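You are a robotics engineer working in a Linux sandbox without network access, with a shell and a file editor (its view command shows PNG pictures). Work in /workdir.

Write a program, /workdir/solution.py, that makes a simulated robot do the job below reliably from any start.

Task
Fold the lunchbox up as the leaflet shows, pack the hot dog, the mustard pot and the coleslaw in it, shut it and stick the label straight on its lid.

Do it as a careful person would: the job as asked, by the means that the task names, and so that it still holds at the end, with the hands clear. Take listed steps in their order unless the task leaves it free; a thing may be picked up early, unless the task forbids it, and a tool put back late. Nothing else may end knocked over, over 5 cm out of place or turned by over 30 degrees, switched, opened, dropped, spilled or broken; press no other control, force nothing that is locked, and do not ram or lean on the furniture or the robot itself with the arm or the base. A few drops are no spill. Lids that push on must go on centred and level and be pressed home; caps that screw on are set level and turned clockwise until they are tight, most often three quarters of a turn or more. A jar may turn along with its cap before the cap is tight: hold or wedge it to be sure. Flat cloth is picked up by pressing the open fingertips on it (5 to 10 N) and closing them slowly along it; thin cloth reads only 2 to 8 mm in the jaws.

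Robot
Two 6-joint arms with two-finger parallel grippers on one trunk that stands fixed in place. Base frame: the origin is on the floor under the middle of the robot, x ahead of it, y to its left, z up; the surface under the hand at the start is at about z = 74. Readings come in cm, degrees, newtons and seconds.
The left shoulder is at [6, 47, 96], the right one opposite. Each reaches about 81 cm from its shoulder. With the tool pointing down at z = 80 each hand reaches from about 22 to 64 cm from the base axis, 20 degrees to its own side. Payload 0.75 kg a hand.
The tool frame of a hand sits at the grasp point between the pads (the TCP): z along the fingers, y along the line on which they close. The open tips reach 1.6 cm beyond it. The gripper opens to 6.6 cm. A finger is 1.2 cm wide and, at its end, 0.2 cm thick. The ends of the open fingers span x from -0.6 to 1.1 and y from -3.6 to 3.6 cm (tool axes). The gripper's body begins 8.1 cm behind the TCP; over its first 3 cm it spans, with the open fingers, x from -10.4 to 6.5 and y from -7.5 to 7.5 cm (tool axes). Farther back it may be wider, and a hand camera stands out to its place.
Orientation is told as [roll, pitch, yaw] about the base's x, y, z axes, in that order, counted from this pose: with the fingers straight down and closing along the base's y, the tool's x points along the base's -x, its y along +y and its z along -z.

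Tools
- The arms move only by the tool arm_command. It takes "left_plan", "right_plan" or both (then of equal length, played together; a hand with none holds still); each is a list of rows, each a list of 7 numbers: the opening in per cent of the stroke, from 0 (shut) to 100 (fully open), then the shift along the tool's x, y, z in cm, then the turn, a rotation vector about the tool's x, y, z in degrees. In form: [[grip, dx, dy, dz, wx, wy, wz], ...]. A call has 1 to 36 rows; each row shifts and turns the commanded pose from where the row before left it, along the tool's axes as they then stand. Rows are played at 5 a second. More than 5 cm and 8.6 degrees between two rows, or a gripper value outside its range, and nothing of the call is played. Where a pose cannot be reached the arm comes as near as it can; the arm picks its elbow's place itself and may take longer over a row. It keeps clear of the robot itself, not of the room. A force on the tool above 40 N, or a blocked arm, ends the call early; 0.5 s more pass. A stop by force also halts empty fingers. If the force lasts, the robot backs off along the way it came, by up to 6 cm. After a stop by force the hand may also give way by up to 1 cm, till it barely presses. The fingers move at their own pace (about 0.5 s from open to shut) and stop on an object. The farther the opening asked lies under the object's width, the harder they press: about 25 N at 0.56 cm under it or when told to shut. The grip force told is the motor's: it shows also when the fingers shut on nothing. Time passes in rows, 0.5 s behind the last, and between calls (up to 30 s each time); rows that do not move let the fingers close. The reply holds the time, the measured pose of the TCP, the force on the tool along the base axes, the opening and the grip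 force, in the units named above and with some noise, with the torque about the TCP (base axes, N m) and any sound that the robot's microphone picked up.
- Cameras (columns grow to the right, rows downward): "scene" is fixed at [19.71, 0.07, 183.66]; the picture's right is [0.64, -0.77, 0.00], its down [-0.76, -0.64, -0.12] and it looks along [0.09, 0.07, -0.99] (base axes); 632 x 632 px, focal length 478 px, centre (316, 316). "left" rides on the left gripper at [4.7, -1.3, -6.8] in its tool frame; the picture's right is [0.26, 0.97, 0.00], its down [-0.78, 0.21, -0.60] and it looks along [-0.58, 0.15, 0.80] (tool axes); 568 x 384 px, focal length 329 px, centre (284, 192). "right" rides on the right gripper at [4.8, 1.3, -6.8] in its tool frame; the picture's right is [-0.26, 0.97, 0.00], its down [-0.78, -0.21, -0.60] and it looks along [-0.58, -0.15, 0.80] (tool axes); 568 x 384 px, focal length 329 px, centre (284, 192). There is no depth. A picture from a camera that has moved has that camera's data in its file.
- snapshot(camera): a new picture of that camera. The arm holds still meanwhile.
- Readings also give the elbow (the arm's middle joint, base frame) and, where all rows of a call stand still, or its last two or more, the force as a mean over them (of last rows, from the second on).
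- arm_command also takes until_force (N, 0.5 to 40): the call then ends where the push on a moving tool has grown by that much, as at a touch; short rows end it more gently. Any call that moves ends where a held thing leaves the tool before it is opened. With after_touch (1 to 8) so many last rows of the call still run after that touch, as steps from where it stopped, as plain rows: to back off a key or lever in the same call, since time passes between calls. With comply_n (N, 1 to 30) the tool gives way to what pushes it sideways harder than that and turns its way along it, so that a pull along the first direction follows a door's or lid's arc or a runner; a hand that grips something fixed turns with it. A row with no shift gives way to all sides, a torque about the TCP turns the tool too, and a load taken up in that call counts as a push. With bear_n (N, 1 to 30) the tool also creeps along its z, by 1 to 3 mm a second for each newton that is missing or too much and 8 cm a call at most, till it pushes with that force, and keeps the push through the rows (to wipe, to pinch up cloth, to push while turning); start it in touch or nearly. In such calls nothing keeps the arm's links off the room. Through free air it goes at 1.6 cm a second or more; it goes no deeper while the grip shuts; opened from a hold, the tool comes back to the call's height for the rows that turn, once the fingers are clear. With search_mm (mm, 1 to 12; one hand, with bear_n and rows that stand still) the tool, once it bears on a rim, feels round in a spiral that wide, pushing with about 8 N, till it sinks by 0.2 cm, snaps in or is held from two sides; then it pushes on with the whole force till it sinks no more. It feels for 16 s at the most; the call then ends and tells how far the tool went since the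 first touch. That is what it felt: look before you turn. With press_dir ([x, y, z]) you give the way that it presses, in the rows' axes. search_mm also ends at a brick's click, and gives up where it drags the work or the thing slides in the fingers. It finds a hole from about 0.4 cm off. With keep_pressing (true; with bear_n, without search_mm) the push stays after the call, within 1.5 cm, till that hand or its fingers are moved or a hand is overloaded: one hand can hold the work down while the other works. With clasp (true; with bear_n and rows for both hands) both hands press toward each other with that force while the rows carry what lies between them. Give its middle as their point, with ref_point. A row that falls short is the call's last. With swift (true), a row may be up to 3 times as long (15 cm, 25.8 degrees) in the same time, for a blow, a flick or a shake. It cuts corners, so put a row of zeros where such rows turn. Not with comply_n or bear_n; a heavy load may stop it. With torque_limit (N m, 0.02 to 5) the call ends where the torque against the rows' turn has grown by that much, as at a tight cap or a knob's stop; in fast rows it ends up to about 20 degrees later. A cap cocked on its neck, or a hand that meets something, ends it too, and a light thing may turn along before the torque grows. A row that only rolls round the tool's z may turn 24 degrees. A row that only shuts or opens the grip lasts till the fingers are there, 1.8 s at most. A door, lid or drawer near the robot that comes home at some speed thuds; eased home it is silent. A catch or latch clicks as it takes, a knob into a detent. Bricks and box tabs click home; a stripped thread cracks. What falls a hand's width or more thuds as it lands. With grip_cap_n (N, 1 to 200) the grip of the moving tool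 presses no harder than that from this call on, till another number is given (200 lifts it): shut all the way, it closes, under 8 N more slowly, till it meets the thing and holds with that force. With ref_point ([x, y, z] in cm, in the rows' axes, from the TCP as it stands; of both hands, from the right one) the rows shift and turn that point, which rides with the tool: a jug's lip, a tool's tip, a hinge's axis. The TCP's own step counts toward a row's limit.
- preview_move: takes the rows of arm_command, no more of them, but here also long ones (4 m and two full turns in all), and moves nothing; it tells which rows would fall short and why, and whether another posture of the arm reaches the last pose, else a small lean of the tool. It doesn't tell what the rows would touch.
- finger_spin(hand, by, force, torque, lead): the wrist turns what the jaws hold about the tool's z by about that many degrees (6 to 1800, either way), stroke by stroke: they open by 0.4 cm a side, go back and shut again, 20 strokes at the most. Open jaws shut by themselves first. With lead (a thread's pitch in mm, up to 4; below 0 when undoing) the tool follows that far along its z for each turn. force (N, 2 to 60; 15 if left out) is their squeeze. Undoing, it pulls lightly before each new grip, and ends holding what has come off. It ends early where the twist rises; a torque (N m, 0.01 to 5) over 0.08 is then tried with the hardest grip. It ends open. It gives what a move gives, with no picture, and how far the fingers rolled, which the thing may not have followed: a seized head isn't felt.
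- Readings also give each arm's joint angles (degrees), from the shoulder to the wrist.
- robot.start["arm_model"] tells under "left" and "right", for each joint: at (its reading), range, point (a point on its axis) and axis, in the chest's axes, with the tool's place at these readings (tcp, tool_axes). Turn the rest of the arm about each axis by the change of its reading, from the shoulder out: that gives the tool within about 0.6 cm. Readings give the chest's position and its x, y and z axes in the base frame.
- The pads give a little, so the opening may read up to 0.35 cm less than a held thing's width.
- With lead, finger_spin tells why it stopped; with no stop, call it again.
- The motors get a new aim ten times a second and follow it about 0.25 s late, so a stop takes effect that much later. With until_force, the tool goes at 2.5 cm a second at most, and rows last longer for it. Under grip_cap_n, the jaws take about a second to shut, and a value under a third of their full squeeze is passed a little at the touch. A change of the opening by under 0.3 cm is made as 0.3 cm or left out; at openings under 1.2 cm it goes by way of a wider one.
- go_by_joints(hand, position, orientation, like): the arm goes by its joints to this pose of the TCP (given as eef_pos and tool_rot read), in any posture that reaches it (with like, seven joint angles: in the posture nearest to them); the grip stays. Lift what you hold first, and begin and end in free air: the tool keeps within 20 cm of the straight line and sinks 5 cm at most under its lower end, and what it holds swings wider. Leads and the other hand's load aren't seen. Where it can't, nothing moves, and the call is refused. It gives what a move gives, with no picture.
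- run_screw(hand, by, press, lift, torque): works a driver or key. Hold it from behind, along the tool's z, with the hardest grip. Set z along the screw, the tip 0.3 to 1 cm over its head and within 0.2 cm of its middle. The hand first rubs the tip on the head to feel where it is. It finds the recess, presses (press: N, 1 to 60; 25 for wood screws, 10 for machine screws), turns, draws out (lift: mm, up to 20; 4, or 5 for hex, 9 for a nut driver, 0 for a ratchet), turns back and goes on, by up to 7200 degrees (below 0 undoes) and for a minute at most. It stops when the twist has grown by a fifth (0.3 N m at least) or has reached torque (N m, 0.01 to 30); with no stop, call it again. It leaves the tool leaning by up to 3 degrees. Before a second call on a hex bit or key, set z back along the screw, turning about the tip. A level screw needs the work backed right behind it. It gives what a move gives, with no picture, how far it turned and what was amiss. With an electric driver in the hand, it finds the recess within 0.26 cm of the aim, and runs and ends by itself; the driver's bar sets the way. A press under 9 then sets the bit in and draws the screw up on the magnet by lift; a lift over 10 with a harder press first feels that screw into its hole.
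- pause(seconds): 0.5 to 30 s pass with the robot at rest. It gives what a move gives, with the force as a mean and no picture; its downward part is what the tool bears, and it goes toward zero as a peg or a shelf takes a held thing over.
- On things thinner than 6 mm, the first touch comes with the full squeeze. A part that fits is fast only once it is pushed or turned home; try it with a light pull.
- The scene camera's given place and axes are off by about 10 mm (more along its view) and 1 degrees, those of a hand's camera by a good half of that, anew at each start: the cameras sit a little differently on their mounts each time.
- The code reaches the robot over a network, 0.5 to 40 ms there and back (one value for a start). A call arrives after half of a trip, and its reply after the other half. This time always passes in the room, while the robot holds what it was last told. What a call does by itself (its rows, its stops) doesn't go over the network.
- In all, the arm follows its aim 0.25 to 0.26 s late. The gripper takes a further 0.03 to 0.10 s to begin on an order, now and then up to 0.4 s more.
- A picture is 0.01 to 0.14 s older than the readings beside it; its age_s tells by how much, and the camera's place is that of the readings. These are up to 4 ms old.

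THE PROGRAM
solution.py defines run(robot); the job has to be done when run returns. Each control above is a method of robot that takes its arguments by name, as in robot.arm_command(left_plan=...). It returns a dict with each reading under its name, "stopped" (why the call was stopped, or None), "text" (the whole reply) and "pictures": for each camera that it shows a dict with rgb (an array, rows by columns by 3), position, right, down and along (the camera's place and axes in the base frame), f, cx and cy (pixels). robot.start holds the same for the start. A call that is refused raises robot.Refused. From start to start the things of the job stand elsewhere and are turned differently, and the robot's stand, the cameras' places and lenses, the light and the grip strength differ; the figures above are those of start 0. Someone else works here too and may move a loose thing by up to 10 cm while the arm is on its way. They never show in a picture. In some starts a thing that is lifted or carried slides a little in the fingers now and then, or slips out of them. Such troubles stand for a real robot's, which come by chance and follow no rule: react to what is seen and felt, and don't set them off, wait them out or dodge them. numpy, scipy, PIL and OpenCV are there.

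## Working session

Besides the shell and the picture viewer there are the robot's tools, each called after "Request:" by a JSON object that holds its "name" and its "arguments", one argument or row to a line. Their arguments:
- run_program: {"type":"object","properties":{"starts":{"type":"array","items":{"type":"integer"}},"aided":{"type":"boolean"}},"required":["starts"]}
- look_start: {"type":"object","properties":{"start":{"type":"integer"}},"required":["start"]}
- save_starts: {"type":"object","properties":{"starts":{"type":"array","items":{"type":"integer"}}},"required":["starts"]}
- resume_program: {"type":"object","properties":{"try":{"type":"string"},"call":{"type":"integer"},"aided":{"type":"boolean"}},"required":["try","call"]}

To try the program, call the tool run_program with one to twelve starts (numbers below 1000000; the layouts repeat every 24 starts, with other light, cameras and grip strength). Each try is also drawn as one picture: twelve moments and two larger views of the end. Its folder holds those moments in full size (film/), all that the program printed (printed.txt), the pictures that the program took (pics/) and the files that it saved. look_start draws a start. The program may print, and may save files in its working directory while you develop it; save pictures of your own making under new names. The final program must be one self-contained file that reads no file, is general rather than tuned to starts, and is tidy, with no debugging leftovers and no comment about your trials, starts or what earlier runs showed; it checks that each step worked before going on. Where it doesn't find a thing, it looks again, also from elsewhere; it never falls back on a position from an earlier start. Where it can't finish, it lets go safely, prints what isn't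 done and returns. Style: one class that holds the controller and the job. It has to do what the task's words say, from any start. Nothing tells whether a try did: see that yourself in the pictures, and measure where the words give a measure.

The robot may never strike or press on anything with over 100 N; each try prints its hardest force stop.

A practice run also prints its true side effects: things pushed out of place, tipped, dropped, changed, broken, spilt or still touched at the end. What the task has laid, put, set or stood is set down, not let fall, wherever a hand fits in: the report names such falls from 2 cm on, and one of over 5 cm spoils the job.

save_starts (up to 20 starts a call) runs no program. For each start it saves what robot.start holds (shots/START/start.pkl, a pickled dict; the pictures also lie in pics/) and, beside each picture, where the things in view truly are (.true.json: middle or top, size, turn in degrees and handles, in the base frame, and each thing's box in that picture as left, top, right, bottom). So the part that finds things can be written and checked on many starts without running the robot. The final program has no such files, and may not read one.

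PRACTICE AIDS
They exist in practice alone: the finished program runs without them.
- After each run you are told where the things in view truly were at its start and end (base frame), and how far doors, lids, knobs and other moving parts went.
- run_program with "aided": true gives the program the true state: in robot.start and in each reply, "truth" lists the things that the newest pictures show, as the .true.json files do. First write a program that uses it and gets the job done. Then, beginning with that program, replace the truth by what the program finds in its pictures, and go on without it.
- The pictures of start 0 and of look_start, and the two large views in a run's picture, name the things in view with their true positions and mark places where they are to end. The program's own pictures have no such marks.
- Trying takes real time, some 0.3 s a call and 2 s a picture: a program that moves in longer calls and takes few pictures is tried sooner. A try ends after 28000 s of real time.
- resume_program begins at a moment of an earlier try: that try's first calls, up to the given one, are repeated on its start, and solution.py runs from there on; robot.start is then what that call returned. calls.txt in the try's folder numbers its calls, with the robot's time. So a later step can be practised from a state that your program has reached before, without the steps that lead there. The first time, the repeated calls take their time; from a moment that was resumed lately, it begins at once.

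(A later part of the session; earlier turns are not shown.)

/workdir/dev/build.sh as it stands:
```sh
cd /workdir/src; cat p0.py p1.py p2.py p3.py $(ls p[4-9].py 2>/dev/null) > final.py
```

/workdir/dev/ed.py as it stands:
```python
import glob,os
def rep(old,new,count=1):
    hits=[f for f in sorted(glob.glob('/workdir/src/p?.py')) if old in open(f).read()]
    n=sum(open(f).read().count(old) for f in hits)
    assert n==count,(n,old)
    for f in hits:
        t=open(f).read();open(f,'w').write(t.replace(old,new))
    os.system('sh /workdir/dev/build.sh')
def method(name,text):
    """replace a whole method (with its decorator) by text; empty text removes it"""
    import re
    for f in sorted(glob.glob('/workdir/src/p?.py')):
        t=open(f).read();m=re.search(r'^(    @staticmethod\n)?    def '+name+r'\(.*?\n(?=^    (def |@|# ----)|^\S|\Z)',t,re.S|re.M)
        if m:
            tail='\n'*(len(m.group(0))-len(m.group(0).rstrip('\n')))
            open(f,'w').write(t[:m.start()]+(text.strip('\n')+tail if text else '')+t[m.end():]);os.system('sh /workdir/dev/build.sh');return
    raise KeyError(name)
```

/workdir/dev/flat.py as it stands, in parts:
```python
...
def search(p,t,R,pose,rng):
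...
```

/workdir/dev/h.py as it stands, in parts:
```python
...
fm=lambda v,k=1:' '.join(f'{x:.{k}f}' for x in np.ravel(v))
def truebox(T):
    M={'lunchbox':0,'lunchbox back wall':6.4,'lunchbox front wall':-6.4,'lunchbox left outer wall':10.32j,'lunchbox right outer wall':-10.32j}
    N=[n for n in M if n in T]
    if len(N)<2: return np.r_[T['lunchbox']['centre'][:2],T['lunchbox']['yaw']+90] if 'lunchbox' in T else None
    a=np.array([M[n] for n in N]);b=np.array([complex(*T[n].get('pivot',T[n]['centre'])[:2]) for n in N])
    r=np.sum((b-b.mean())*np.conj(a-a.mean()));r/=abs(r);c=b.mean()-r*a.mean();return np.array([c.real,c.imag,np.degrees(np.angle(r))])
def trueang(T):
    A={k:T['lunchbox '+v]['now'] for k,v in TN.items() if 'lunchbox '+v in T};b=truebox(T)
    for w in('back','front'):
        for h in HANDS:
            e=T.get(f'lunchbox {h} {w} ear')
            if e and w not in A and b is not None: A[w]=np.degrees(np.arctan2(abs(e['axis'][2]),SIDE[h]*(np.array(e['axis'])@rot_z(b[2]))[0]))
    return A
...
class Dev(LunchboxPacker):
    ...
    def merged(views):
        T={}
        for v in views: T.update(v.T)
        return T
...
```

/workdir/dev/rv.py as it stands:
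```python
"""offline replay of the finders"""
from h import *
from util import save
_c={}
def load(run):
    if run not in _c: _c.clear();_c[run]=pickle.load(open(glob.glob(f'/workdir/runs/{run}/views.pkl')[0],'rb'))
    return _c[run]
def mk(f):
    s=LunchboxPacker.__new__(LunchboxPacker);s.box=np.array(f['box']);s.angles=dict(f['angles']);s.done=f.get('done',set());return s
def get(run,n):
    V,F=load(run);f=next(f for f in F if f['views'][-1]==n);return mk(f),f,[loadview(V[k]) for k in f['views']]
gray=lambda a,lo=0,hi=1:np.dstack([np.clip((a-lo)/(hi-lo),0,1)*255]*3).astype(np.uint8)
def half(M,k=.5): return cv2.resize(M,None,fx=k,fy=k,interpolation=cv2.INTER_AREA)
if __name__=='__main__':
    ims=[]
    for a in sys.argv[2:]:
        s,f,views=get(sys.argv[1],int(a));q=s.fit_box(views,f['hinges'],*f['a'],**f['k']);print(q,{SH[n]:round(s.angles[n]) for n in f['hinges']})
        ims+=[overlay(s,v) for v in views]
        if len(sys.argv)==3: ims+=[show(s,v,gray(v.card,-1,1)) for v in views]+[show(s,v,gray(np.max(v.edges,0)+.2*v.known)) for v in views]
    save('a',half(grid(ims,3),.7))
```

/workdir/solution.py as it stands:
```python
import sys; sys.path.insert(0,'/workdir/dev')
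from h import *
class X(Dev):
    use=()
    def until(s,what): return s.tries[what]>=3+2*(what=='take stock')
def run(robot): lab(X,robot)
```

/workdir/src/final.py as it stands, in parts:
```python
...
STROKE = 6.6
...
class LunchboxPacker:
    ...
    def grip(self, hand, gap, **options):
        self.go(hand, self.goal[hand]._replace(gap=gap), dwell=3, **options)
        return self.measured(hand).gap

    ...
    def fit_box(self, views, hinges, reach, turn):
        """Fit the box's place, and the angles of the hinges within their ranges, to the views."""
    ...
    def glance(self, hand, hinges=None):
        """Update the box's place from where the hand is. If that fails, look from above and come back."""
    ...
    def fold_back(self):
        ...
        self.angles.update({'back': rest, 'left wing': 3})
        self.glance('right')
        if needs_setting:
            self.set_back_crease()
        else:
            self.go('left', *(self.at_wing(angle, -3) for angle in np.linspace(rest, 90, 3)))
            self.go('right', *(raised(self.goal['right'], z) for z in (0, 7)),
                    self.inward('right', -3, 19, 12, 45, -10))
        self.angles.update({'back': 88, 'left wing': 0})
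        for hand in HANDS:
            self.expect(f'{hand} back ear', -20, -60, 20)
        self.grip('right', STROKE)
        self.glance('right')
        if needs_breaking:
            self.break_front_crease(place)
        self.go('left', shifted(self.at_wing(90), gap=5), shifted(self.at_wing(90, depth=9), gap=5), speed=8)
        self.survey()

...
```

```bash
cd /workdir/dev; cat > /tmp/g.py <<'EOF'
import sys; sys.path.insert(0,'/workdir/dev')
from rv import *
for run in sys.argv[1:]:
    V,F=load(run)
    for f in F:
        if f['kind']=='box' and f['what']=='raise the back wall' and not f['hinges']:
            s,f,views=get(run,f['views'][-1]);T=Dev.merged(views);tb=truebox(T)+f['shift'];o=f'{run[-3:]} {f["views"][-1]}'
            b=f['angles']['back'];first=f['angles']['left wing']==3
            for up,hg in (({'back':b-3,'lid':3},{}),({'back':b-3,'lid':3,'left wing':10},{})) if first else (({'back':90},{}),({'back':90},{'back':(82,100)})):
                s=mk(f);s.angles.update(up);q=s.fit_box(views,hg,*f['a']);o+=f' | q{q:.2f} ({fm(s.box-tb)}) B{s.angles["back"]:.0f}'
            print(int(first),o,{SH[k]:round(v) for k,v in trueang(T).items() if abs(v-s.angles[k])>3},flush=True)
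EOF
(python3 /tmp/g.py 158_start13{2,3,4,5,6,7} 157_start129 > /tmp/g1 &  python3 /tmp/g.py 158_start1{38,39,40,41,42,43} 157_start130 > /tmp/g2; wait); cat /tmp/g1 /tmp/g2 | sort
```

```text
0 129 142 | q0.26 (-0.0 -0.2 0.9) B90 | q0.26 (-0.0 -0.2 0.9) B90 {'lBE': -16, 'lW': 4, 'rBE': -16}
0 130 142 | q0.36 (-0.1 0.0 -0.5) B90 | q0.36 (-0.1 0.0 -0.5) B90 {'lBE': -16, 'rBE': -16}
0 132 158 | q0.05 (0.7 1.2 1.3) B90 | q0.14 (0.6 0.9 1.3) B92 {'lW': 6}
0 132 161 | q0.17 (0.3 1.6 0.9) B90 | q0.17 (0.3 1.6 0.9) B90 {'lW': 6}
0 132 190 | q0.29 (0.2 0.0 -0.0) B90 | q0.29 (0.2 0.0 -0.0) B90 {'rO': 1}
0 133 142 | q0.40 (-0.1 -0.0 0.6) B90 | q0.40 (-0.1 -0.0 0.6) B90 {}
0 134 126 | q0.33 (0.3 0.3 0.9) B90 | q0.33 (0.4 0.3 0.6) B92 {}
0 135 158 | q0.36 (0.3 0.4 1.1) B90 | q0.36 (0.3 0.4 1.1) B90 {'lBE': -16, 'lW': 5, 'rBE': -16}
0 136 158 | q0.36 (0.1 0.2 0.2) B90 | q0.36 (0.1 0.2 0.2) B90 {}
0 137 142 | q0.31 (0.1 0.2 0.7) B90 | q0.31 (0.1 0.2 0.7) B90 {'lBE': -16, 'rBE': -16}
0 138 142 | q0.21 (0.2 -0.0 0.6) B90 | q0.21 (0.2 -0.0 0.6) B90 {'lBE': -16, 'rBE': -16}
0 139 158 | q0.24 (-0.3 -0.2 -0.6) B90 | q0.24 (-0.3 -0.2 -0.6) B90 {'lW': 4}
0 140 126 | q0.27 (0.2 -0.1 -0.4) B90 | q0.27 (0.2 -0.1 -0.4) B90 {'lBE': -16, 'rBE': -16}
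0 141 142 | q0.40 (0.2 -0.0 -0.3) B90 | q0.40 (0.2 -0.0 -0.3) B90 {}
0 142 146 | q0.28 (-0.0 -0.0 0.6) B90 | q0.28 (-0.0 -0.0 0.6) B90 {}
0 143 156 | q0.24 (0.4 0.3 0.5) B90 | q0.24 (0.4 0.3 0.5) B90 {'lBE': -16, 'rBE': -16}
1 129 132 | q0.21 (-0.1 -0.2 -0.5) B47 | q0.21 (-0.1 -0.2 -0.5) B47 {'lW': 2}
1 130 132 | q0.34 (0.1 0.2 -0.2) B47 | q0.34 (0.1 0.2 -0.2) B47 {'lW': 2}
1 132 148 | q0.19 (0.1 -0.1 0.5) B47 | q0.19 (0.2 -0.1 0.2) B47 {'lW': 1}
1 132 185 | q0.18 (-0.3 0.1 -0.9) B85 | q0.19 (-0.3 0.1 -0.9) B85 {'Lid': -1, 'lW': 2, 'rBE': -21, 'rO': 0, 'B': 90}
1 133 132 | q0.35 (-0.0 -0.1 0.0) B47 | q0.34 (-0.0 -0.1 0.0) B47 {'lW': 1}
1 134 116 | q0.35 (0.2 -0.0 -0.2) B47 | q0.34 (0.2 -0.0 -0.2) B47 {'lW': 1}
1 135 148 | q0.38 (0.1 -0.0 -0.1) B47 | q0.37 (0.1 -0.0 -0.3) B47 {'lW': 2}
1 136 148 | q0.35 (0.1 -0.0 -0.2) B47 | q0.34 (0.1 -0.0 -0.2) B47 {'lW': 1}
1 137 132 | q0.20 (0.1 0.0 0.9) B47 | q0.20 (0.1 -0.1 0.9) B47 {'lW': 1}
1 138 132 | q0.18 (0.1 -0.3 -0.1) B47 | q0.18 (0.1 -0.2 0.0) B47 {'lW': 2}
1 139 148 | q0.30 (-0.1 -0.1 -0.4) B47 | q0.30 (-0.2 0.0 -0.1) B47 {'lW': 1}
1 140 116 | q0.18 (0.2 -0.2 -0.2) B47 | q0.18 (0.2 -0.2 -0.2) B47 {'lW': 1}
1 141 132 | q0.31 (0.1 -0.0 0.1) B47 | q0.30 (0.1 -0.0 0.1) B47 {'lW': 2}
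1 142 136 | q0.22 (0.0 -0.2 -0.3) B47 | q0.22 (0.0 -0.2 -0.3) B47 {'lW': 1}
1 143 146 | q0.16 (0.2 -0.2 0.9) B47 | q0.16 (0.2 -0.2 0.9) B47 {'lW': 1}
```

```bash
cd /workdir/dev; python3 - <<'EOF'
from ed import *
rep("self.angles.update({'back': 88, 'left wing': 0})","self.angles.update({'back': 90, 'left wing': 0})")
rep("""        self.grip('right', STROKE)
        self.glance('right')""","""        self.grip('right', STROKE)
        self.glance('right', {'back': (82, 100)})""")
EOF
cd ..; python3 - <<'EOF'
import ast,re,collections
src=open('src/final.py').read();t=ast.parse(src)
words=collections.Counter(re.findall(r'[A-Za-z_]\w*',src))
defs=[n.name for n in ast.walk(t) if isinstance(n,(ast.FunctionDef,ast.ClassDef))]
defs+=[x.id for n in t.body if isinstance(n,ast.Assign) for tt in n.targets for x in ast.walk(tt) if isinstance(x,ast.Name)]
defs+=[a.asname or a.name for n in t.body if isinstance(n,(ast.Import,ast.ImportFrom)) for a in n.names]
print('unused',[d for d in defs if words[d]<2])
for f in ast.walk(t):
    if isinstance(f,ast.FunctionDef):
        st={x.id for x in ast.walk(f) if isinstance(x,ast.Name) and isinstance(x.ctx,ast.Store)}|{a.arg for a in f.args.args}
        ld={x.id for x in ast.walk(f) if isinstance(x,ast.Name) and isinstance(x.ctx,ast.Load)}
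        if st-ld-{'_'}: print(f.name,st-ld-{'_'})
print([l for l in src.splitlines() if re.search(r'print\(|open\(|truth|pickle|TODO|debug',l)])
EOF
cat src/p2.py
```

```text
unused ['__init__']
["            print(f'While trying to {what}: {trouble}')", "        print('Not done: ' + ', '.join(what for what, _ in steps) if steps else 'The lunchbox is packed and labelled.')"]
    # ---- Pictures

    def look(self, name):
        """Take a picture, with its camera placed, the hands masked and the colours balanced on the table."""
        picture = self.call('snapshot', camera=name)['pictures'][name]
        axes = Rotation.from_matrix(np.stack([picture[key] for key in ('right', 'down', 'along')], 1)).as_matrix()
        view = SimpleNamespace(name=name, rgb=np.asarray(picture['rgb']), camera=SimpleNamespace(
            position=np.array(picture['position'], float), R=axes, focal=picture['f'],
            centre=np.array([picture['cx'], picture['cy']]) - .5))
        if name in HANDS:
            view.joints, view.told = self.joints(name), view.camera
            view.camera = self.hand_camera(view, self.offset[name], self.mount[name])
        elif self.scene_camera:
            view.camera = self.scene_camera
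        view.open = np.ones(view.rgb.shape[:2], np.float32)
        for hand in HANDS:
            parts = np.split(hand_points(hand, self.measured(hand)), HAND_SHAPE[hand][2])
            for part in parts[:2] if hand == name else parts:
                part = part[(part - view.camera.position) @ view.camera.R[:, 2] > 1]
                if len(part) > 2:
                    cv2.fillConvexPoly(view.open, cv2.convexHull(project(view.camera, part).astype(np.int32)), 0)
        self.develop(view)
        return view

    @staticmethod
    def hand_camera(view, offset, mount):
        """Where a hand's camera truly was, given the errors of the joints and of its mount."""
        told_tcp, told_axes = forward(view.name, view.joints)
        tcp, axes = forward(view.name, view.joints + offset)
        return SimpleNamespace(position=tcp + axes @ ((view.told.position - told_tcp) @ told_axes + mount[:3]),
                               R=axes @ rot_vector(mount[3:6]) @ told_axes.T @ view.told.R,
                               focal=view.told.focal * (1 + mount[6] / 100), centre=view.told.centre)

    @staticmethod
    def develop(view):
        """Add balanced colours, and a map that is 1 on card, -1 on the table and 0 on anything dark."""
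        camera, colours = view.camera, blur(view.rgb.astype(np.float32), .7)
        pixels = np.dstack(np.meshgrid(np.arange(colours.shape[1]), np.arange(colours.shape[0])))
        rays = np.dstack([(pixels - camera.centre) / camera.focal, np.ones(colours.shape[:2])]) @ camera.R.T
        ground = camera.position + rays * (TABLE - camera.position[2]) / np.minimum(rays[..., 2:], -1e-3)
        view.bench = (ground[..., 0] > 8) & (ground[..., 0] < 64) & (abs(ground[..., 1] - 3) < 50)
        table = colours[view.bench][::7] if view.bench.mean() > .03 else colours.reshape(-1, 3)[::7]
        white = np.median(table[table.sum(1) >= .93 * np.percentile(table.sum(1), 97)], axis=0)
        view.colours = colours / np.maximum(white, 60).astype(np.float32)
        view.light = view.colours.mean(2) + .015
        view.warm = (view.colours[..., 0] - view.colours[..., 2]) / (3 * view.light)
        card = ramp(view.warm - .05 * ramp(view.light, .5, .3), .05, .08)
        view.card = (card - (1 - card) * ramp(view.light, .45, .6)) * view.open

    def viewpoint(self, hand, target, R, height):
        """The open hand with these axes, at this height, looking at the target as nearly as it can."""
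        gaze, camera = R @ GAZE[hand], R @ (CAMERA[hand] - TIP)
        point = target - gaze * (target[2] - TABLE - height - camera[2]) / gaze[2] - camera
        point[0] = np.clip(point[0], 24, 54)
        for share in np.linspace(0, 1, 21):
            pose = pose_at(point + ([34, 24 * SIDE[hand], point[2]] - point) * share, R, STROKE)
            if self.room(hand, pose, []) > 0 and self.solve(hand, pose)[2] > 40:
                break
        return pose

    def lookout(self, hand, target, azimuth, tilt, height):
        """The handiest pose from which the camera looks at the target in the given direction."""
        blocks = self.surroundings() + self.card_blocks()
        neighbour = cKDTree(hand_points(OTHER[hand], self.goal[OTHER[hand]]))
        straighten = Rotation.align_vectors([UP, [0, 1, 0]], [GAZE[hand], [0, 1, 0]], [100, 1])[0].as_matrix()

        def merit(pose):
            room = self.room(hand, pose, blocks)
            if room < -50:
                return -1e6
            room = min(room, neighbour.query(hand_points(hand, pose))[0].min() - 2)
            miss = norm(np.cross(target - pose.p, pose.R @ GAZE[hand]))
            effort = abs(self.solve(hand, pose) - self.wanted[hand]).max() + .3 * abs(self.solve(hand, pose)[5])
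            return 100 * min(room, 3) - 15 * miss - effort

        return max((self.viewpoint(hand, target, aim(azimuth, tilt, spin) @ straighten, height + extra)
                    for spin in (0, -45, 45, -90, 90, -135, 135) for extra in (0, 7)),
                   key=lambda pose: merit(pose) - 6 * pose.p[2])

    @staticmethod
    def rate(view, layers, probes, places):
        """For each place of a thing, the weighted sum of the picture's layers at the thing's probes."""
        points, layer, weights = probes
        camera, height, width = view.camera, *layers.shape[1:]
        scores = np.zeros(len(places))
        for yaw in np.unique(places[:, 2]):
            chosen = places[:, 2] == yaw
            origins = (np.c_[places[chosen, :2], np.full(chosen.sum(), TABLE)] - camera.position) @ camera.R
            x, y, z = (origins.T[:, :, None].astype(np.float32)
                       + (points @ rot_z(yaw).T @ camera.R).T[:, None].astype(np.float32))
            zoom = np.float32(camera.focal) / np.maximum(z, .01)
            columns = np.rint(x * zoom + np.float32(camera.centre[0])).astype(np.int32)
            rows = np.rint(y * zoom + np.float32(camera.centre[1])).astype(np.int32)
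            inside = (columns >= 0) & (columns < width) & (rows >= 0) & (rows < height)
            scores[chosen] = (layers.take(((layer * height + rows) * width + columns) * inside) * inside) @ weights
        return scores

    def best_place(self, clues, place, reach, step, turn=0, turn_step=1):
        """Search a grid of places. A clue is a view with its layers and probes."""
        shifts, turns = (size * np.arange(-round(span / size), round(span / size) + 1)
                         for span, size in ((reach, step), (turn, turn_step)))
        places = lattice(shifts, shifts, turns) + place
        scores = sum(self.rate(*clue, places) for clue in clues) - 1e-6 * norm(places - place)
        return places[scores.argmax()], scores.max()

    @staticmethod
    def scale(view, point):
        """Pixels per cm at the point."""
        return view.camera.focal / max(norm(point - view.camera.position), 15)

    # ---- Calibration on the flat blank

    def spot_blank(self, views, place, reach, turn):
        """The place of the flat blank as it appears in the pictures."""
        points = np.vstack([marks.face for marks in MARKS.values()] + [(OUTLINE + 1.2 * OUTWARD)[::3]])
        weights = np.concatenate([np.full(len(marks.face), marks.area) for marks in MARKS.values()])
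        weights = np.r_[weights, np.full(len(points) - len(weights), -3.0)]
        maps = [(view, blur(view.card * view.bench, .5 * self.scale(view, to_world(place, ZERO)))[None])
                for view in views]
        for every, grid in ((2, (reach, 2, turn, 6)), (1, (2, .5, 6, 1.5))):
            place, _ = self.best_place([(*card, (points[::every], 0, weights[::every])) for card in maps], place, *grid)
        return place

    @staticmethod
    def outline_seen(place, camera):
        """The blank's outline as a camera sees it: the lower edge on the near side, else the upper."""
        points, outward = to_world(place, OUTLINE), OUTWARD @ rot_z(place[2]).T
        points[:, 2] += .3 * (((camera.position - points) * outward).sum(1) < 0)
        return points, outward

    def outline_matches(self, view, camera, place, reach):
        """Find the step from card to table within some pixels of each point of the outline."""
        points, outward = self.outline_seen(place, camera)
        pixels = project(camera, points)
        normals = (project(camera, points + .1 * np.cross(UP, outward)) - pixels)[:, ::-1] * [1, -1]
        side = np.sign((normals * (project(camera, points + .1 * outward) - pixels)).sum(1))
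        normals *= (side / (norm(normals) + 1e-9))[:, None]
        steps = np.arange(-reach - 5, reach + 5.1, .5)
        warm, light = (sample(image, pixels[:, None] + normals[:, None] * steps[:, None])
                       for image in (view.warm, view.light))
        drop = (warm[:, :-8] - warm[:, 8:])[:, 6:-6]
        clean = ((minimum_filter1d(light, 21, axis=1)[:, 10:-10] > .24) & (light[:, :-20] > .38)
                 & (light[:, 20:] > .85 * light[:, :-20]))
        score = (drop + (warm[:, :-4] - warm[:, 4:])[:, 8:-8]) * clean
        index, peak = np.arange(len(points)), np.clip(score.argmax(1), 1, score.shape[1] - 2)
        good = (drop[index, peak] > .045) & clean[index, peak - 1] & clean[index, peak + 1]
        before, top, after = (score[index, peak + k] for k in (-1, 0, 1))
        found = steps[10 + peak] + .5 * np.clip(.5 * (before - after) / np.minimum(before - 2 * top + after, -1e-6),
                                                -1, 1)
        return index[good], (pixels + normals * found[:, None])[good], normals[good]

    def trace_blank(self, view, place):
        """Match the outline in a view. The view keeps the matches and the camera that fits them."""
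        def camera(change):
            turn = rot_vector(change[3:])
            return SimpleNamespace(position=middle + turn @ (view.camera.position - middle) + change[:3],
                                   R=turn @ view.camera.R, focal=view.camera.focal, centre=view.camera.centre)

        def misfit(change):
            return np.r_[((project(camera(change), points) - pixels) * normals).sum(1), .18 * noise * change]

        middle, change = to_world(place, ZERO), np.zeros(6)
        scale = self.scale(view, middle)
        for span, noise in ((round(1.8 * scale), .4 * scale), (round(scale), .2 * scale), (5, 1), (3, .5)):
            index, pixels, normals = self.outline_matches(view, camera(change), place, span)
            if len(index) < 30:
                return False
            points = self.outline_seen(place, view.camera)[0][index]
            fit = least_squares(misfit, change, loss='cauchy', f_scale=noise)
            change = fit.x
        good = abs(fit.fun[:-6]) < 1
        view.matches, view.fitted = (to_local(place, points[good]), pixels[good], normals[good]), camera(change)
        return good.sum() >= 50 and good.mean() > .65

    def fit_arms(self, views):
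        """Find the errors of joints and camera mounts, and the blank's place, that agree with most views."""
        def misfit(view, values):
            own, (points, pixels, normals) = values[13 * HANDS.index(view.name):], view.matches
            seen = project(self.hand_camera(view, own[:6], own[6:13]), to_world(self.box + values[26:], points))
            return .4 * ((seen - pixels) * normals).sum(1)

        spread = np.tile([.7, .5, .6, 2.5, 1.5, 2.5, .5, .5, .5, .5, .5, .3, .4], 2)
        while all(sum(view.name == hand for view in views) >= 4 for hand in HANDS):
            values = least_squares(lambda x: np.concatenate([x[:26] / spread, *(misfit(view, x) for view in views)]),
                                   np.zeros(29)).x
            errors = [np.sqrt(np.mean(misfit(view, values) ** 2)) for view in views]
            if max(errors) < .8:
                self.box = self.box + values[26:]
                for hand, own in zip(HANDS, values[:26].reshape(2, 13)):
                    self.offset[hand], self.mount[hand] = own[:6], own[6:]
                return
            del views[np.argmax(errors)]
        raise RuntimeError('too few pictures of the blank agree')

    def calibrate(self):
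        """Use the flat blank as a target to learn where the hands and the cameras truly are."""
        for hand in HANDS:
            self.anchor(hand, self.parked(hand))
        overviews, views = [self.look('scene')], []
        self.box = self.spot_blank(overviews, BLANK_PLACE, 30, 60)
        for hand in ('right', 'left'):
            side = SIDE[hand]
            for azimuth, tilt, roll, height in ((60, 5, 0, 24), (50, 30, -85, 17), (100, 15, -25, 13),
                                                (75, -8, 20, 13), (100, 30, 95, 17), (45, 15, 60, 22)):
                R = aim(-side * azimuth, tilt, -side * roll)
                self.travel({hand: self.viewpoint(hand, self.spot(9, 3 * side), R, height)})
                views.append(self.look(hand))
                if height > 20:
                    overviews.append(views[-1])
                    self.box = self.spot_blank(overviews, self.box, 16, 60)
            self.travel({hand: self.parked(hand)})
        scene = self.look('scene')
        before, place = (self.spot_blank([view], self.box, 8, 0) for view in (overviews[0], scene))
        if norm(place[:2] - before[:2]) > 2.5 and self.trace_blank(scene, place):
            raise RuntimeError('the blank has moved')
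        self.fit_arms([view for view in views if self.trace_blank(view, self.spot_blank([view], self.box, 4, 6))])
        for view in views:
            view.camera = self.hand_camera(view, self.offset[view.name], self.mount[view.name])
        self.fit_arms([view for view in views if self.trace_blank(view, self.box)])
        self.place_scene_camera(scene)
        self.done.add('calibrated')

    def place_scene_camera(self, view):
        """Place the scene camera by the picture that shows the most of the flat blank's outline."""
        place = self.spot_blank([view], self.box, 8, 0)
        if self.trace_blank(view, place) and len(view.matches[0]) > 1.3 * self.scene_matches:
            view.fitted.position = to_world(self.box, to_local(place, view.fitted.position))
            view.fitted.R = rot_z(self.box[2] - place[2]) @ view.fitted.R
            self.scene_camera, self.scene_matches = view.fitted, len(view.matches[0])

    # ---- Seeing the box

    @staticmethod
    def edge_maps(view):
        """Edges on and around card in eight directions, and where the picture is not hidden by the robot."""
        known = 1 - grow(cv2.morphologyEx(1 - abs(view.card), cv2.MORPH_OPEN, np.ones((5, 5), np.uint8)), 3)
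        near = known * grow(ramp(view.card, 0, 1), 3)
        slopes = [np.gradient(blur(image, .7)) for image in (np.log(view.light + .06), 2.5 * view.warm)]
        across = [np.sqrt(sum((dx * np.float32(cos(22.5 * k)) + dy * np.float32(sin(22.5 * k))) ** 2
                              for dy, dx in slopes)) for k in range(8)]
        strength = [np.maximum(across[(k + 4) % 8] - 1.5 * across[k] - .006, 0) for k in range(8)]
        return [edge / (edge + .03) * near for edge in strength], known

    def box_layers(self, view, width):
        """The edge maps, widened to so many cm and negative where there is no edge, and the card map."""
        if not hasattr(view, 'edges'):
            view.edges, view.known = self.edge_maps(view)
        scale = self.scale(view, self.spot(0, 0, 4))
        pixels = width * scale
        return np.array([blur(grow(edge, .5 * pixels), .7 * pixels) - .25 * view.known for edge in view.edges]
                        + [blur(np.minimum(view.card, view.bench), max(pixels, .5 * scale))])

    @staticmethod
    def box_model(angles):
        """Points on the folded box with their weighted edge directions, then with their face normals."""
        frames = panel_frames(angles)
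        rims, alongs, faces, normals = [], [], [], []
        for name, (R, shift) in frames.items():
            marks = MARKS[name]
            rims.append(marks.rim @ R.T + shift)
            alongs.append(marks.along @ R.T * np.where(marks.crease, .8 * ramp(abs(angles[name]), 5, 45), 1)[:, None])
            faces.append(marks.face @ R.T + shift)
            normals.append(np.tile(R[:, 2] * marks.area, (len(marks.face), 1)))
        return frames, np.vstack(rims + faces), np.vstack(alongs), np.vstack(normals)

    def box_probes(self, view, model):
        """Those points of the model that the camera can see, each with its layer and weight."""
        frames, points, alongs, normals = model
        eye = to_local(self.box, view.camera.position)
        seen = np.ones(len(points), bool)
        for name, (R, shift) in frames.items():
            local, lens = (points - shift) @ R, (eye - shift) @ R
            behind = np.flatnonzero((local[:, 2] * lens[2] < 0) & (abs(local[:, 2]) > .2))
            hits = local[behind, :2] + (lens - local[behind])[:, :2] * local[behind, 2:] / (local[behind, 2:] - lens[2])
            seen[behind[(hits @ MARKS[name].normals.T < MARKS[name].bounds + .1).all(1)]] = False
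        rays = (points - eye) / norm(points - eye)[:, None]
        rim = points[:len(alongs)]
        run = np.subtract(*project(view.camera, to_world(self.box, [rim + .1 * alongs, rim])))
        layer = np.r_[np.rint(np.arctan2(run[:, 1], run[:, 0]) * 8 / np.pi).astype(int) % 8, np.full(len(normals), 8)]
        size = norm(eye - 4 * UP) / np.maximum(norm(points - eye), 10)
        weights = np.r_[norm(np.cross(alongs, rays[:len(rim)])) * size[:len(rim)],
                        .25 * abs((normals * rays[len(rim):]).sum(1)) * size[len(rim):] ** 2]
        return points[seen], layer[seen], weights[seen] * (.5 if view.name == 'scene' else 1)

    def fit_box(self, views, hinges, reach, turn):
        """Fit the box's place, and the angles of the hinges within their ranges, to the views."""
        def clues(angles):
            model = self.box_model(angles)
            return [(view, stack, self.box_probes(view, model)) for view, stack in zip(views, layers)]

        def merit(angles):
            return (sum(self.rate(*clue, self.box[None])[0] for clue in clues(angles))
                    - .01 * sum(abs(angles[name] - expected[name]) for name in hinges))

        expected = dict(self.angles)
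        for width, angle_step, angle_reach in ((1.0, 8, 200), (.45, 4, 200), (.2, 2, 6)):
            layers = [self.box_layers(view, width) for view in views]
            self.box, _ = self.best_place(clues(self.angles), self.box, reach, width, turn, 4 * width)
            for name, (low, high) in hinges.items():
                changes = [change for change in angle_step * np.arange(-25, 26)
                           if abs(change) <= angle_reach and low <= self.angles[name] + change <= high]
                options = [self.angles] + [{**self.angles, name: self.angles[name] + change} for change in changes]
                for child, (low, high) in hinges.items():
                    if PANELS[child].parent == name and PANELS[child].axis == PANELS[name].axis:
                        options += [{**option, child: self.angles[child] - change}
                                    for option, change in zip(options[1:], changes)
                                    if low <= self.angles[child] - change <= high]
                self.angles = max(options, key=merit)
            reach, turn = 1.5 * width, 6 * width
        final = clues(self.angles)
        self.box, _ = self.best_place(final, self.box, .24, .08, 1.2, .3)
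        scores = np.zeros(2)
        for view, stack, (points, layer, weights) in final:
            weights = weights * (layer < 8)
            scores += (self.rate(view, stack, (points, layer, weights), self.box[None])[0],
                       self.rate(view, view.known[None], (points, 0, weights), self.box[None])[0])
        return scores[0] / (scores[1] + 10)
```

```bash
cd /workdir; cp src/final.py solution.py; cp src/final.py dev/good159.py; ls runs | sed 's/.*_start//' | sort -n | uniq | awk '$1>143' | tr '\n' ' '; md5sum solution.py
```

```text
e080b7646be17741c0c7b6e348f0a164  solution.py
```

Request:
{"name": "run_program", "arguments": {
  "starts": [144,145,146,147,148,149,150,151,152,153,154,155]
}}

```text
start 144: the program ran to its end; ended at 915 s after 504 calls; force stops 0; side effects: none; picture: runs/159_start144/film.png
truly, at the start (base frame, cm): lunchbox middle [26.1, 6.1, 74.1], turned -83.0 degrees; hot dog middle [31.0, 35.3, 75.8], turned 3.0 degrees; lunchbox inside top [26.4, 6.2, 74.3], turned -83.0 degrees; mustard pot middle [48.5, 33.3, 75.3], turned -110.0 degrees; coleslaw middle [57.0, 35.2, 75.7], turned 39.0 degrees; label middle [28.7, -30.3, 81.5], turned -61.0 degrees; lunchbox right outer wall middle [27.7, -7.3, 74.1], turned to 0.0 degrees (shut 90.0, open 0.0); lunchbox back wall middle [35.6, 7.3, 74.1], turned to -0.0 degrees (shut 90.0, open 0.0); lunchbox right back ear middle [36.9, -5.5, 74.1], turned to 0.0 degrees (shut 90.0, open 0.0); lunchbox right wall top middle [28.1, -10.7, 74.1], turned to 0.0 degrees (shut 90.0, open 0.0); lunchbox front wall middle [16.6, 5.0, 74.1], turned to 0.0 degrees (shut 90.0, open 0.0); lunchbox right front ear middle [18.2, -7.8, 74.1], turned to -0.0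 degrees (shut 90.0, open 0.0); lunchbox right inner wall middle [28.5, -14.1, 74.1], turned to 0.0 degrees (shut 90.0, open 0.0); lunchbox lid middle [44.9, 8.4, 74.1], turned to -0.0 degrees (shut 90.0, open 0.0); lunchbox right lid wing middle [46.4, -3.1, 74.1], turned to 0.0 degrees (shut 90.0, open 0.0); lunchbox left outer wall middle [24.4, 19.5, 74.1], turned to 0.0 degrees (shut 90.0, open 0.0)
truly, at the end (base frame, cm): label middle [37.6, 3.8, 80.4], turned -89.0 degrees; label feeder middle [30.9, -29.0, 77.7], turned -61.0 degrees; thumb nut middle [25.0, -54.5, 74.8], turned 180.0 degrees; pink runner stone middle [35.0, -56.0, 74.9], turned -90.0 degrees; thumb nut middle [25.0, -60.5, 74.8], turned 180.0 degrees; crank arm middle [43.1, -60.7, 76.8], turned -90.0 degrees; grey bed stone middle [35.0, -65.0, 74.9], turned -90.0 degrees; catch cup middle [26.0, -68.0, 76.7], turned -90.0 degrees; mill bridge middle [48.5, -61.5, 76.4], turned -90.0 degrees; parts rest middle [46.5, -61.5, 74.8], turned -90.0 degrees; lunchbox left wall top middle [37.4, 16.1, 80.5], turned to 83.4 degrees (shut 90.0, open 0.0); lunchbox left outer wall middle [37.4, 16.4, 77.3], turned to 89.6 degrees (shut 90.0, open 0.0); lunchbox left inner wall middle [37.4, 15.7, 77.4], turned to 95.9 degrees (shut 90.0, open 0.0); lunchbox left lid wing middle [37.5, 15.2, 77.9], turned to 91.5 degrees (shut 90.0, open 0.0); lunchbox lid middle [37.6, 6.0, 80.2], turned to 91.5 degrees (shut 90.0, open 0.0); lunchbox front wall middle [31.0, 6.0, 77.3], turned to 89.3 degrees (shut 90.0, open 0.0)
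truly, parts that move: lunchbox right outer wall turns from 90 (shut) to 0 (open) degrees: 0 at the start, 0 to 90.4 on the way, 89.6 at the end; lunchbox back wall turns from 90 (shut) to 0 (open) degrees: -0 at the start, -0.1 to 149.8 on the way, 90.7 at the end; lunchbox right back ear turns from 90 (shut) to 0 (open) degrees: 0 at the start, -35.7 to 148.2 on the way, 89.6 at the end; lunchbox right wall top turns from 90 (shut) to 0 (open) degrees: 0 at the start, 0 to 99.4 on the way, 87 at the end; lunchbox front wall turns from 90 (shut) to 0 (open) degrees: 0 at the start, 0 to 147.4 on the way, 89.3 at the end; lunchbox right front ear turns from 90 (shut) to 0 (open) degrees: -0 at the start, -26.5 to 149.1 on the way, 89.6 at the end; lunchbox right inner wall turns from 90 (shut) to 0 (open) degrees: 0 at the start, 0 to 109.7 on the way, 92.3 at the end; lunchbox lid turns from 90 (shut) to 0 (open) degrees: -0 at the start, -4.7 to 91.5 on the way, 91.5 at the end
The lunchbox is packed and labelled.

start 145: the program ran to its end; ended at 940 s after 553 calls; force stops 0; side effects: none; picture: runs/159_start145/film.png
truly, at the start (base frame, cm): lunchbox middle [29.9, 11.1, 74.2], turned -93.0 degrees; hot dog middle [36.6, 40.5, 76.0], turned -104.0 degrees; lunchbox inside top [30.3, 11.1, 74.3], turned -93.0 degrees; mustard pot middle [57.1, 27.6, 75.3], turned -62.0 degrees; coleslaw middle [48.3, 41.4, 75.7], turned -180.0 degrees; label middle [41.7, -33.7, 81.5], turned -79.0 degrees; lunchbox right back ear middle [38.7, -2.2, 74.1], turned to 0.0 degrees (shut 90.0, open 0.0); lunchbox right outer wall middle [29.2, -2.3, 74.2], turned to 0.0 degrees (shut 90.0, open 0.0); lunchbox right wall top middle [29.0, -5.8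, 74.2], turned to 0.0 degrees (shut 90.0, open 0.0); lunchbox right inner wall middle [28.8, -9.2, 74.2], turned to 0.0 degrees (shut 90.0, open 0.0); lunchbox right lid wing middle [48.4, -1.4, 74.1], turned to 0.0 degrees (shut 90.0, open 0.0); lunchbox back wall middle [39.5, 10.6, 74.1], turned to 0.0 degrees (shut 90.0, open 0.0); lunchbox right front ear middle [19.8, -1.2, 74.2], turned to -0.0 degrees (shut 90.0, open 0.0); lunchbox left inner wall middle [31.0, 31.5, 74.2], turned to -0.0 degrees (shut 90.0, open 0.0); lunchbox left wall top middle [30.8, 28.1, 74.2], turned to -0.0 degrees (shut 90.0, open 0.0); lunchbox left back ear middle [40.0, 23.5, 74.1], turned to 0.0 degrees (shut 90.0, open 0.0)
truly, at the end (base frame, cm): label middle [38.5, 4.4, 80.4], turned -89.0 degrees; pink runner stone middle [35.0, -56.0, 74.9], turned -90.0 degrees; label feeder middle [44.3, -33.2, 77.7], turned -79.0 degrees; crank arm middle [43.1, -60.7, 76.8], turned -90.0 degrees; mill bridge middle [48.5, -61.5, 76.4], turned -90.0 degrees; parts rest middle [46.5, -61.5, 74.8], turned -90.0 degrees; lunchbox left wall top middle [38.5, 16.3, 80.5], turned to 82.0 degrees (shut 90.0, open 0.0); lunchbox left outer wall middle [38.5, 16.7, 77.3], turned to 89.6 degrees (shut 90.0, open 0.0); lunchbox left inner wall middle [38.4, 16.0, 77.4], turned to 97.3 degrees (shut 90.0, open 0.0); lunchbox left lid wing middle [38.5, 15.4, 77.9], turned to 92.4 degrees (shut 90.0, open 0.0); lunchbox lid middle [38.5, 6.3, 80.2], turned to 91.5 degrees (shut 90.0, open 0.0); lunchbox front wall middle [32.0, 6.4, 77.3], turned to 89.3 degrees (shut 90.0, open 0.0); lunchbox tuck flap middle [32.3, 6.4, 77.2], turned to 88.1 degrees (shut 90.0, open 0.0)
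truly, parts that move: lunchbox right back ear turns from 90 (shut) to 0 (open) degrees: 0 at the start, -48.9 to 147.4 on the way, 89.6 at the end; lunchbox right outer wall turns from 90 (shut) to 0 (open) degrees: 0 at the start, 0 to 90.4 on the way, 89.6 at the end; lunchbox right wall top turns from 90 (shut) to 0 (open) degrees: 0 at the start, 0 to 99.6 on the way, 93.8 at the end; lunchbox right inner wall turns from 90 (shut) to 0 (open) degrees: 0 at the start, 0 to 109.3 on the way, 85.6 at the end; lunchbox right lid wing turns from 90 (shut) to 0 (open) degrees: 0 at the start, -14.6 to 154.3 on the way, 91.8 at the end; lunchbox back wall turns from 90 (shut) to 0 (open) degrees: 0 at the start, 0 to 153.2 on the way, 90.7 at the end; lunchbox right front ear turns from 90 (shut) to 0 (open) degrees: -0 at the start, -22.2 to 148.7 on the way, 89.6 at the end; lunchbox left inner wall turns from 90 (shut) to 0 (open) degrees: -0 at the start, -0 to 110.5 on the way, 97.3 at the end
The lunchbox is packed and labelled.

start 146: the program ran to its end; ended at 986 s after 552 calls; force stops 0; side effects: none; picture: runs/159_start146/film.png
truly, at the start (base frame, cm): lunchbox middle [27.9, 9.6, 74.1], turned -116.0 degrees; hot dog middle [50.2, 36.2, 75.8], turned 175.0 degrees; lunchbox inside top [28.3, 9.4, 74.3], turned -116.0 degrees; mustard pot middle [50.7, 27.6, 75.3], turned -15.0 degrees; coleslaw middle [30.4, 42.4, 75.7], turned 15.0 degrees; label middle [34.7, -28.6, 81.5], turned -126.0 degrees; lunchbox right back ear middle [30.6, -6.1, 74.1], turned to 0.0 degrees (shut 90.0, open 0.0); lunchbox right outer wall middle [21.9, -2.5, 74.1], turned to 0.0 degrees (shut 90.0, open 0.0); lunchbox back wall middle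 [36.5, 5.3, 74.1], turned to -0.0 degrees (shut 90.0, open 0.0); lunchbox right wall top middle [20.4, -5.6, 74.1], turned to 0.0 degrees (shut 90.0, open 0.0); lunchbox right inner wall middle [18.8, -8.7, 74.1], turned to 0.0 degrees (shut 90.0, open 0.0); lunchbox left inner wall middle [37.0, 27.8, 74.1], turned to 0.0 degrees (shut 90.0, open 0.0); lunchbox right lid wing middle [39.9, -9.3, 74.1], turned to 0.0 degrees (shut 90.0, open 0.0); lunchbox left wall top middle [35.5, 24.8, 74.1], turned to 0.0 degrees (shut 90.0, open 0.0); lunchbox lid middle [44.9, 1.1, 74.1], turned to -0.0 degrees (shut 90.0, open 0.0); lunchbox front wall middle [19.4, 13.8, 74.1], turned to 0.0 degrees (shut 90.0, open 0.0)
truly, at the end (base frame, cm): label middle [37.6, 4.4, 80.4], turned -88.0 degrees; label feeder middle [36.8, -30.1, 77.7], turned -126.0 degrees; pink runner stone middle [35.0, -56.0, 74.9], turned -90.0 degrees; crank arm middle [43.1, -60.7, 76.8], turned -90.0 degrees; grey bed stone middle [35.0, -65.0, 74.9], turned -90.0 degrees; lunchbox left wall top middle [37.3, 16.6, 80.5], turned to 82.0 degrees (shut 90.0, open 0.0); mill bridge middle [48.5, -61.5, 76.4], turned -90.0 degrees; parts rest middle [46.5, -61.5, 74.8], turned -90.0 degrees; lunchbox left outer wall middle [37.3, 16.9, 77.3], turned to 89.6 degrees (shut 90.0, open 0.0); lunchbox left inner wall middle [37.4, 16.2, 77.4], turned to 97.2 degrees (shut 90.0, open 0.0); lunchbox left lid wing middle [37.4, 15.5, 77.9], turned to 95.1 degrees (shut 90.0, open 0.0); lunchbox lid middle [37.6, 6.6, 80.2], turned to 91.5 degrees (shut 90.0, open 0.0); lunchbox front wall middle [31.1, 6.5, 77.3], turned to 89.3 degrees (shut 90.0, open 0.0); lunchbox tuck flap middle [31.4, 6.5, 77.2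], turned to 88.1 degrees (shut 90.0, open 0.0)
truly, parts that move: lunchbox right back ear turns from 90 (shut) to 0 (open) degrees: 0 at the start, -44.1 to 150.1 on the way, 89.6 at the end; lunchbox right outer wall turns from 90 (shut) to 0 (open) degrees: 0 at the start, 0 to 90.4 on the way, 89.6 at the end; lunchbox back wall turns from 90 (shut) to 0 (open) degrees: -0 at the start, -0.1 to 151.9 on the way, 90.7 at the end; lunchbox right wall top turns from 90 (shut) to 0 (open) degrees: 0 at the start, 0 to 99.7 on the way, 91 at the end; lunchbox right inner wall turns from 90 (shut) to 0 (open) degrees: 0 at the start, 0 to 108.2 on the way, 88.3 at the end; lunchbox left inner wall turns from 90 (shut) to 0 (open) degrees: 0 at the start, 0 to 111 on the way, 97.2 at the end; lunchbox right lid wing turns from 90 (shut) to 0 (open) degrees: 0 at the start, -9.8 to 156.7 on the way, 91.9 at the end; lunchbox left wall top turns from 90 (shut) to 0 (open) degrees: 0 at the start, 0 to 98.3 on the way, 82 at the end
While trying to pack the hot dog: the hot dog is not in the fingers
The lunchbox is packed and labelled.

start 147: the program ran to its end; ended at 935 s after 523 calls; force stops 0; side effects: none; picture: runs/159_start147/film.png
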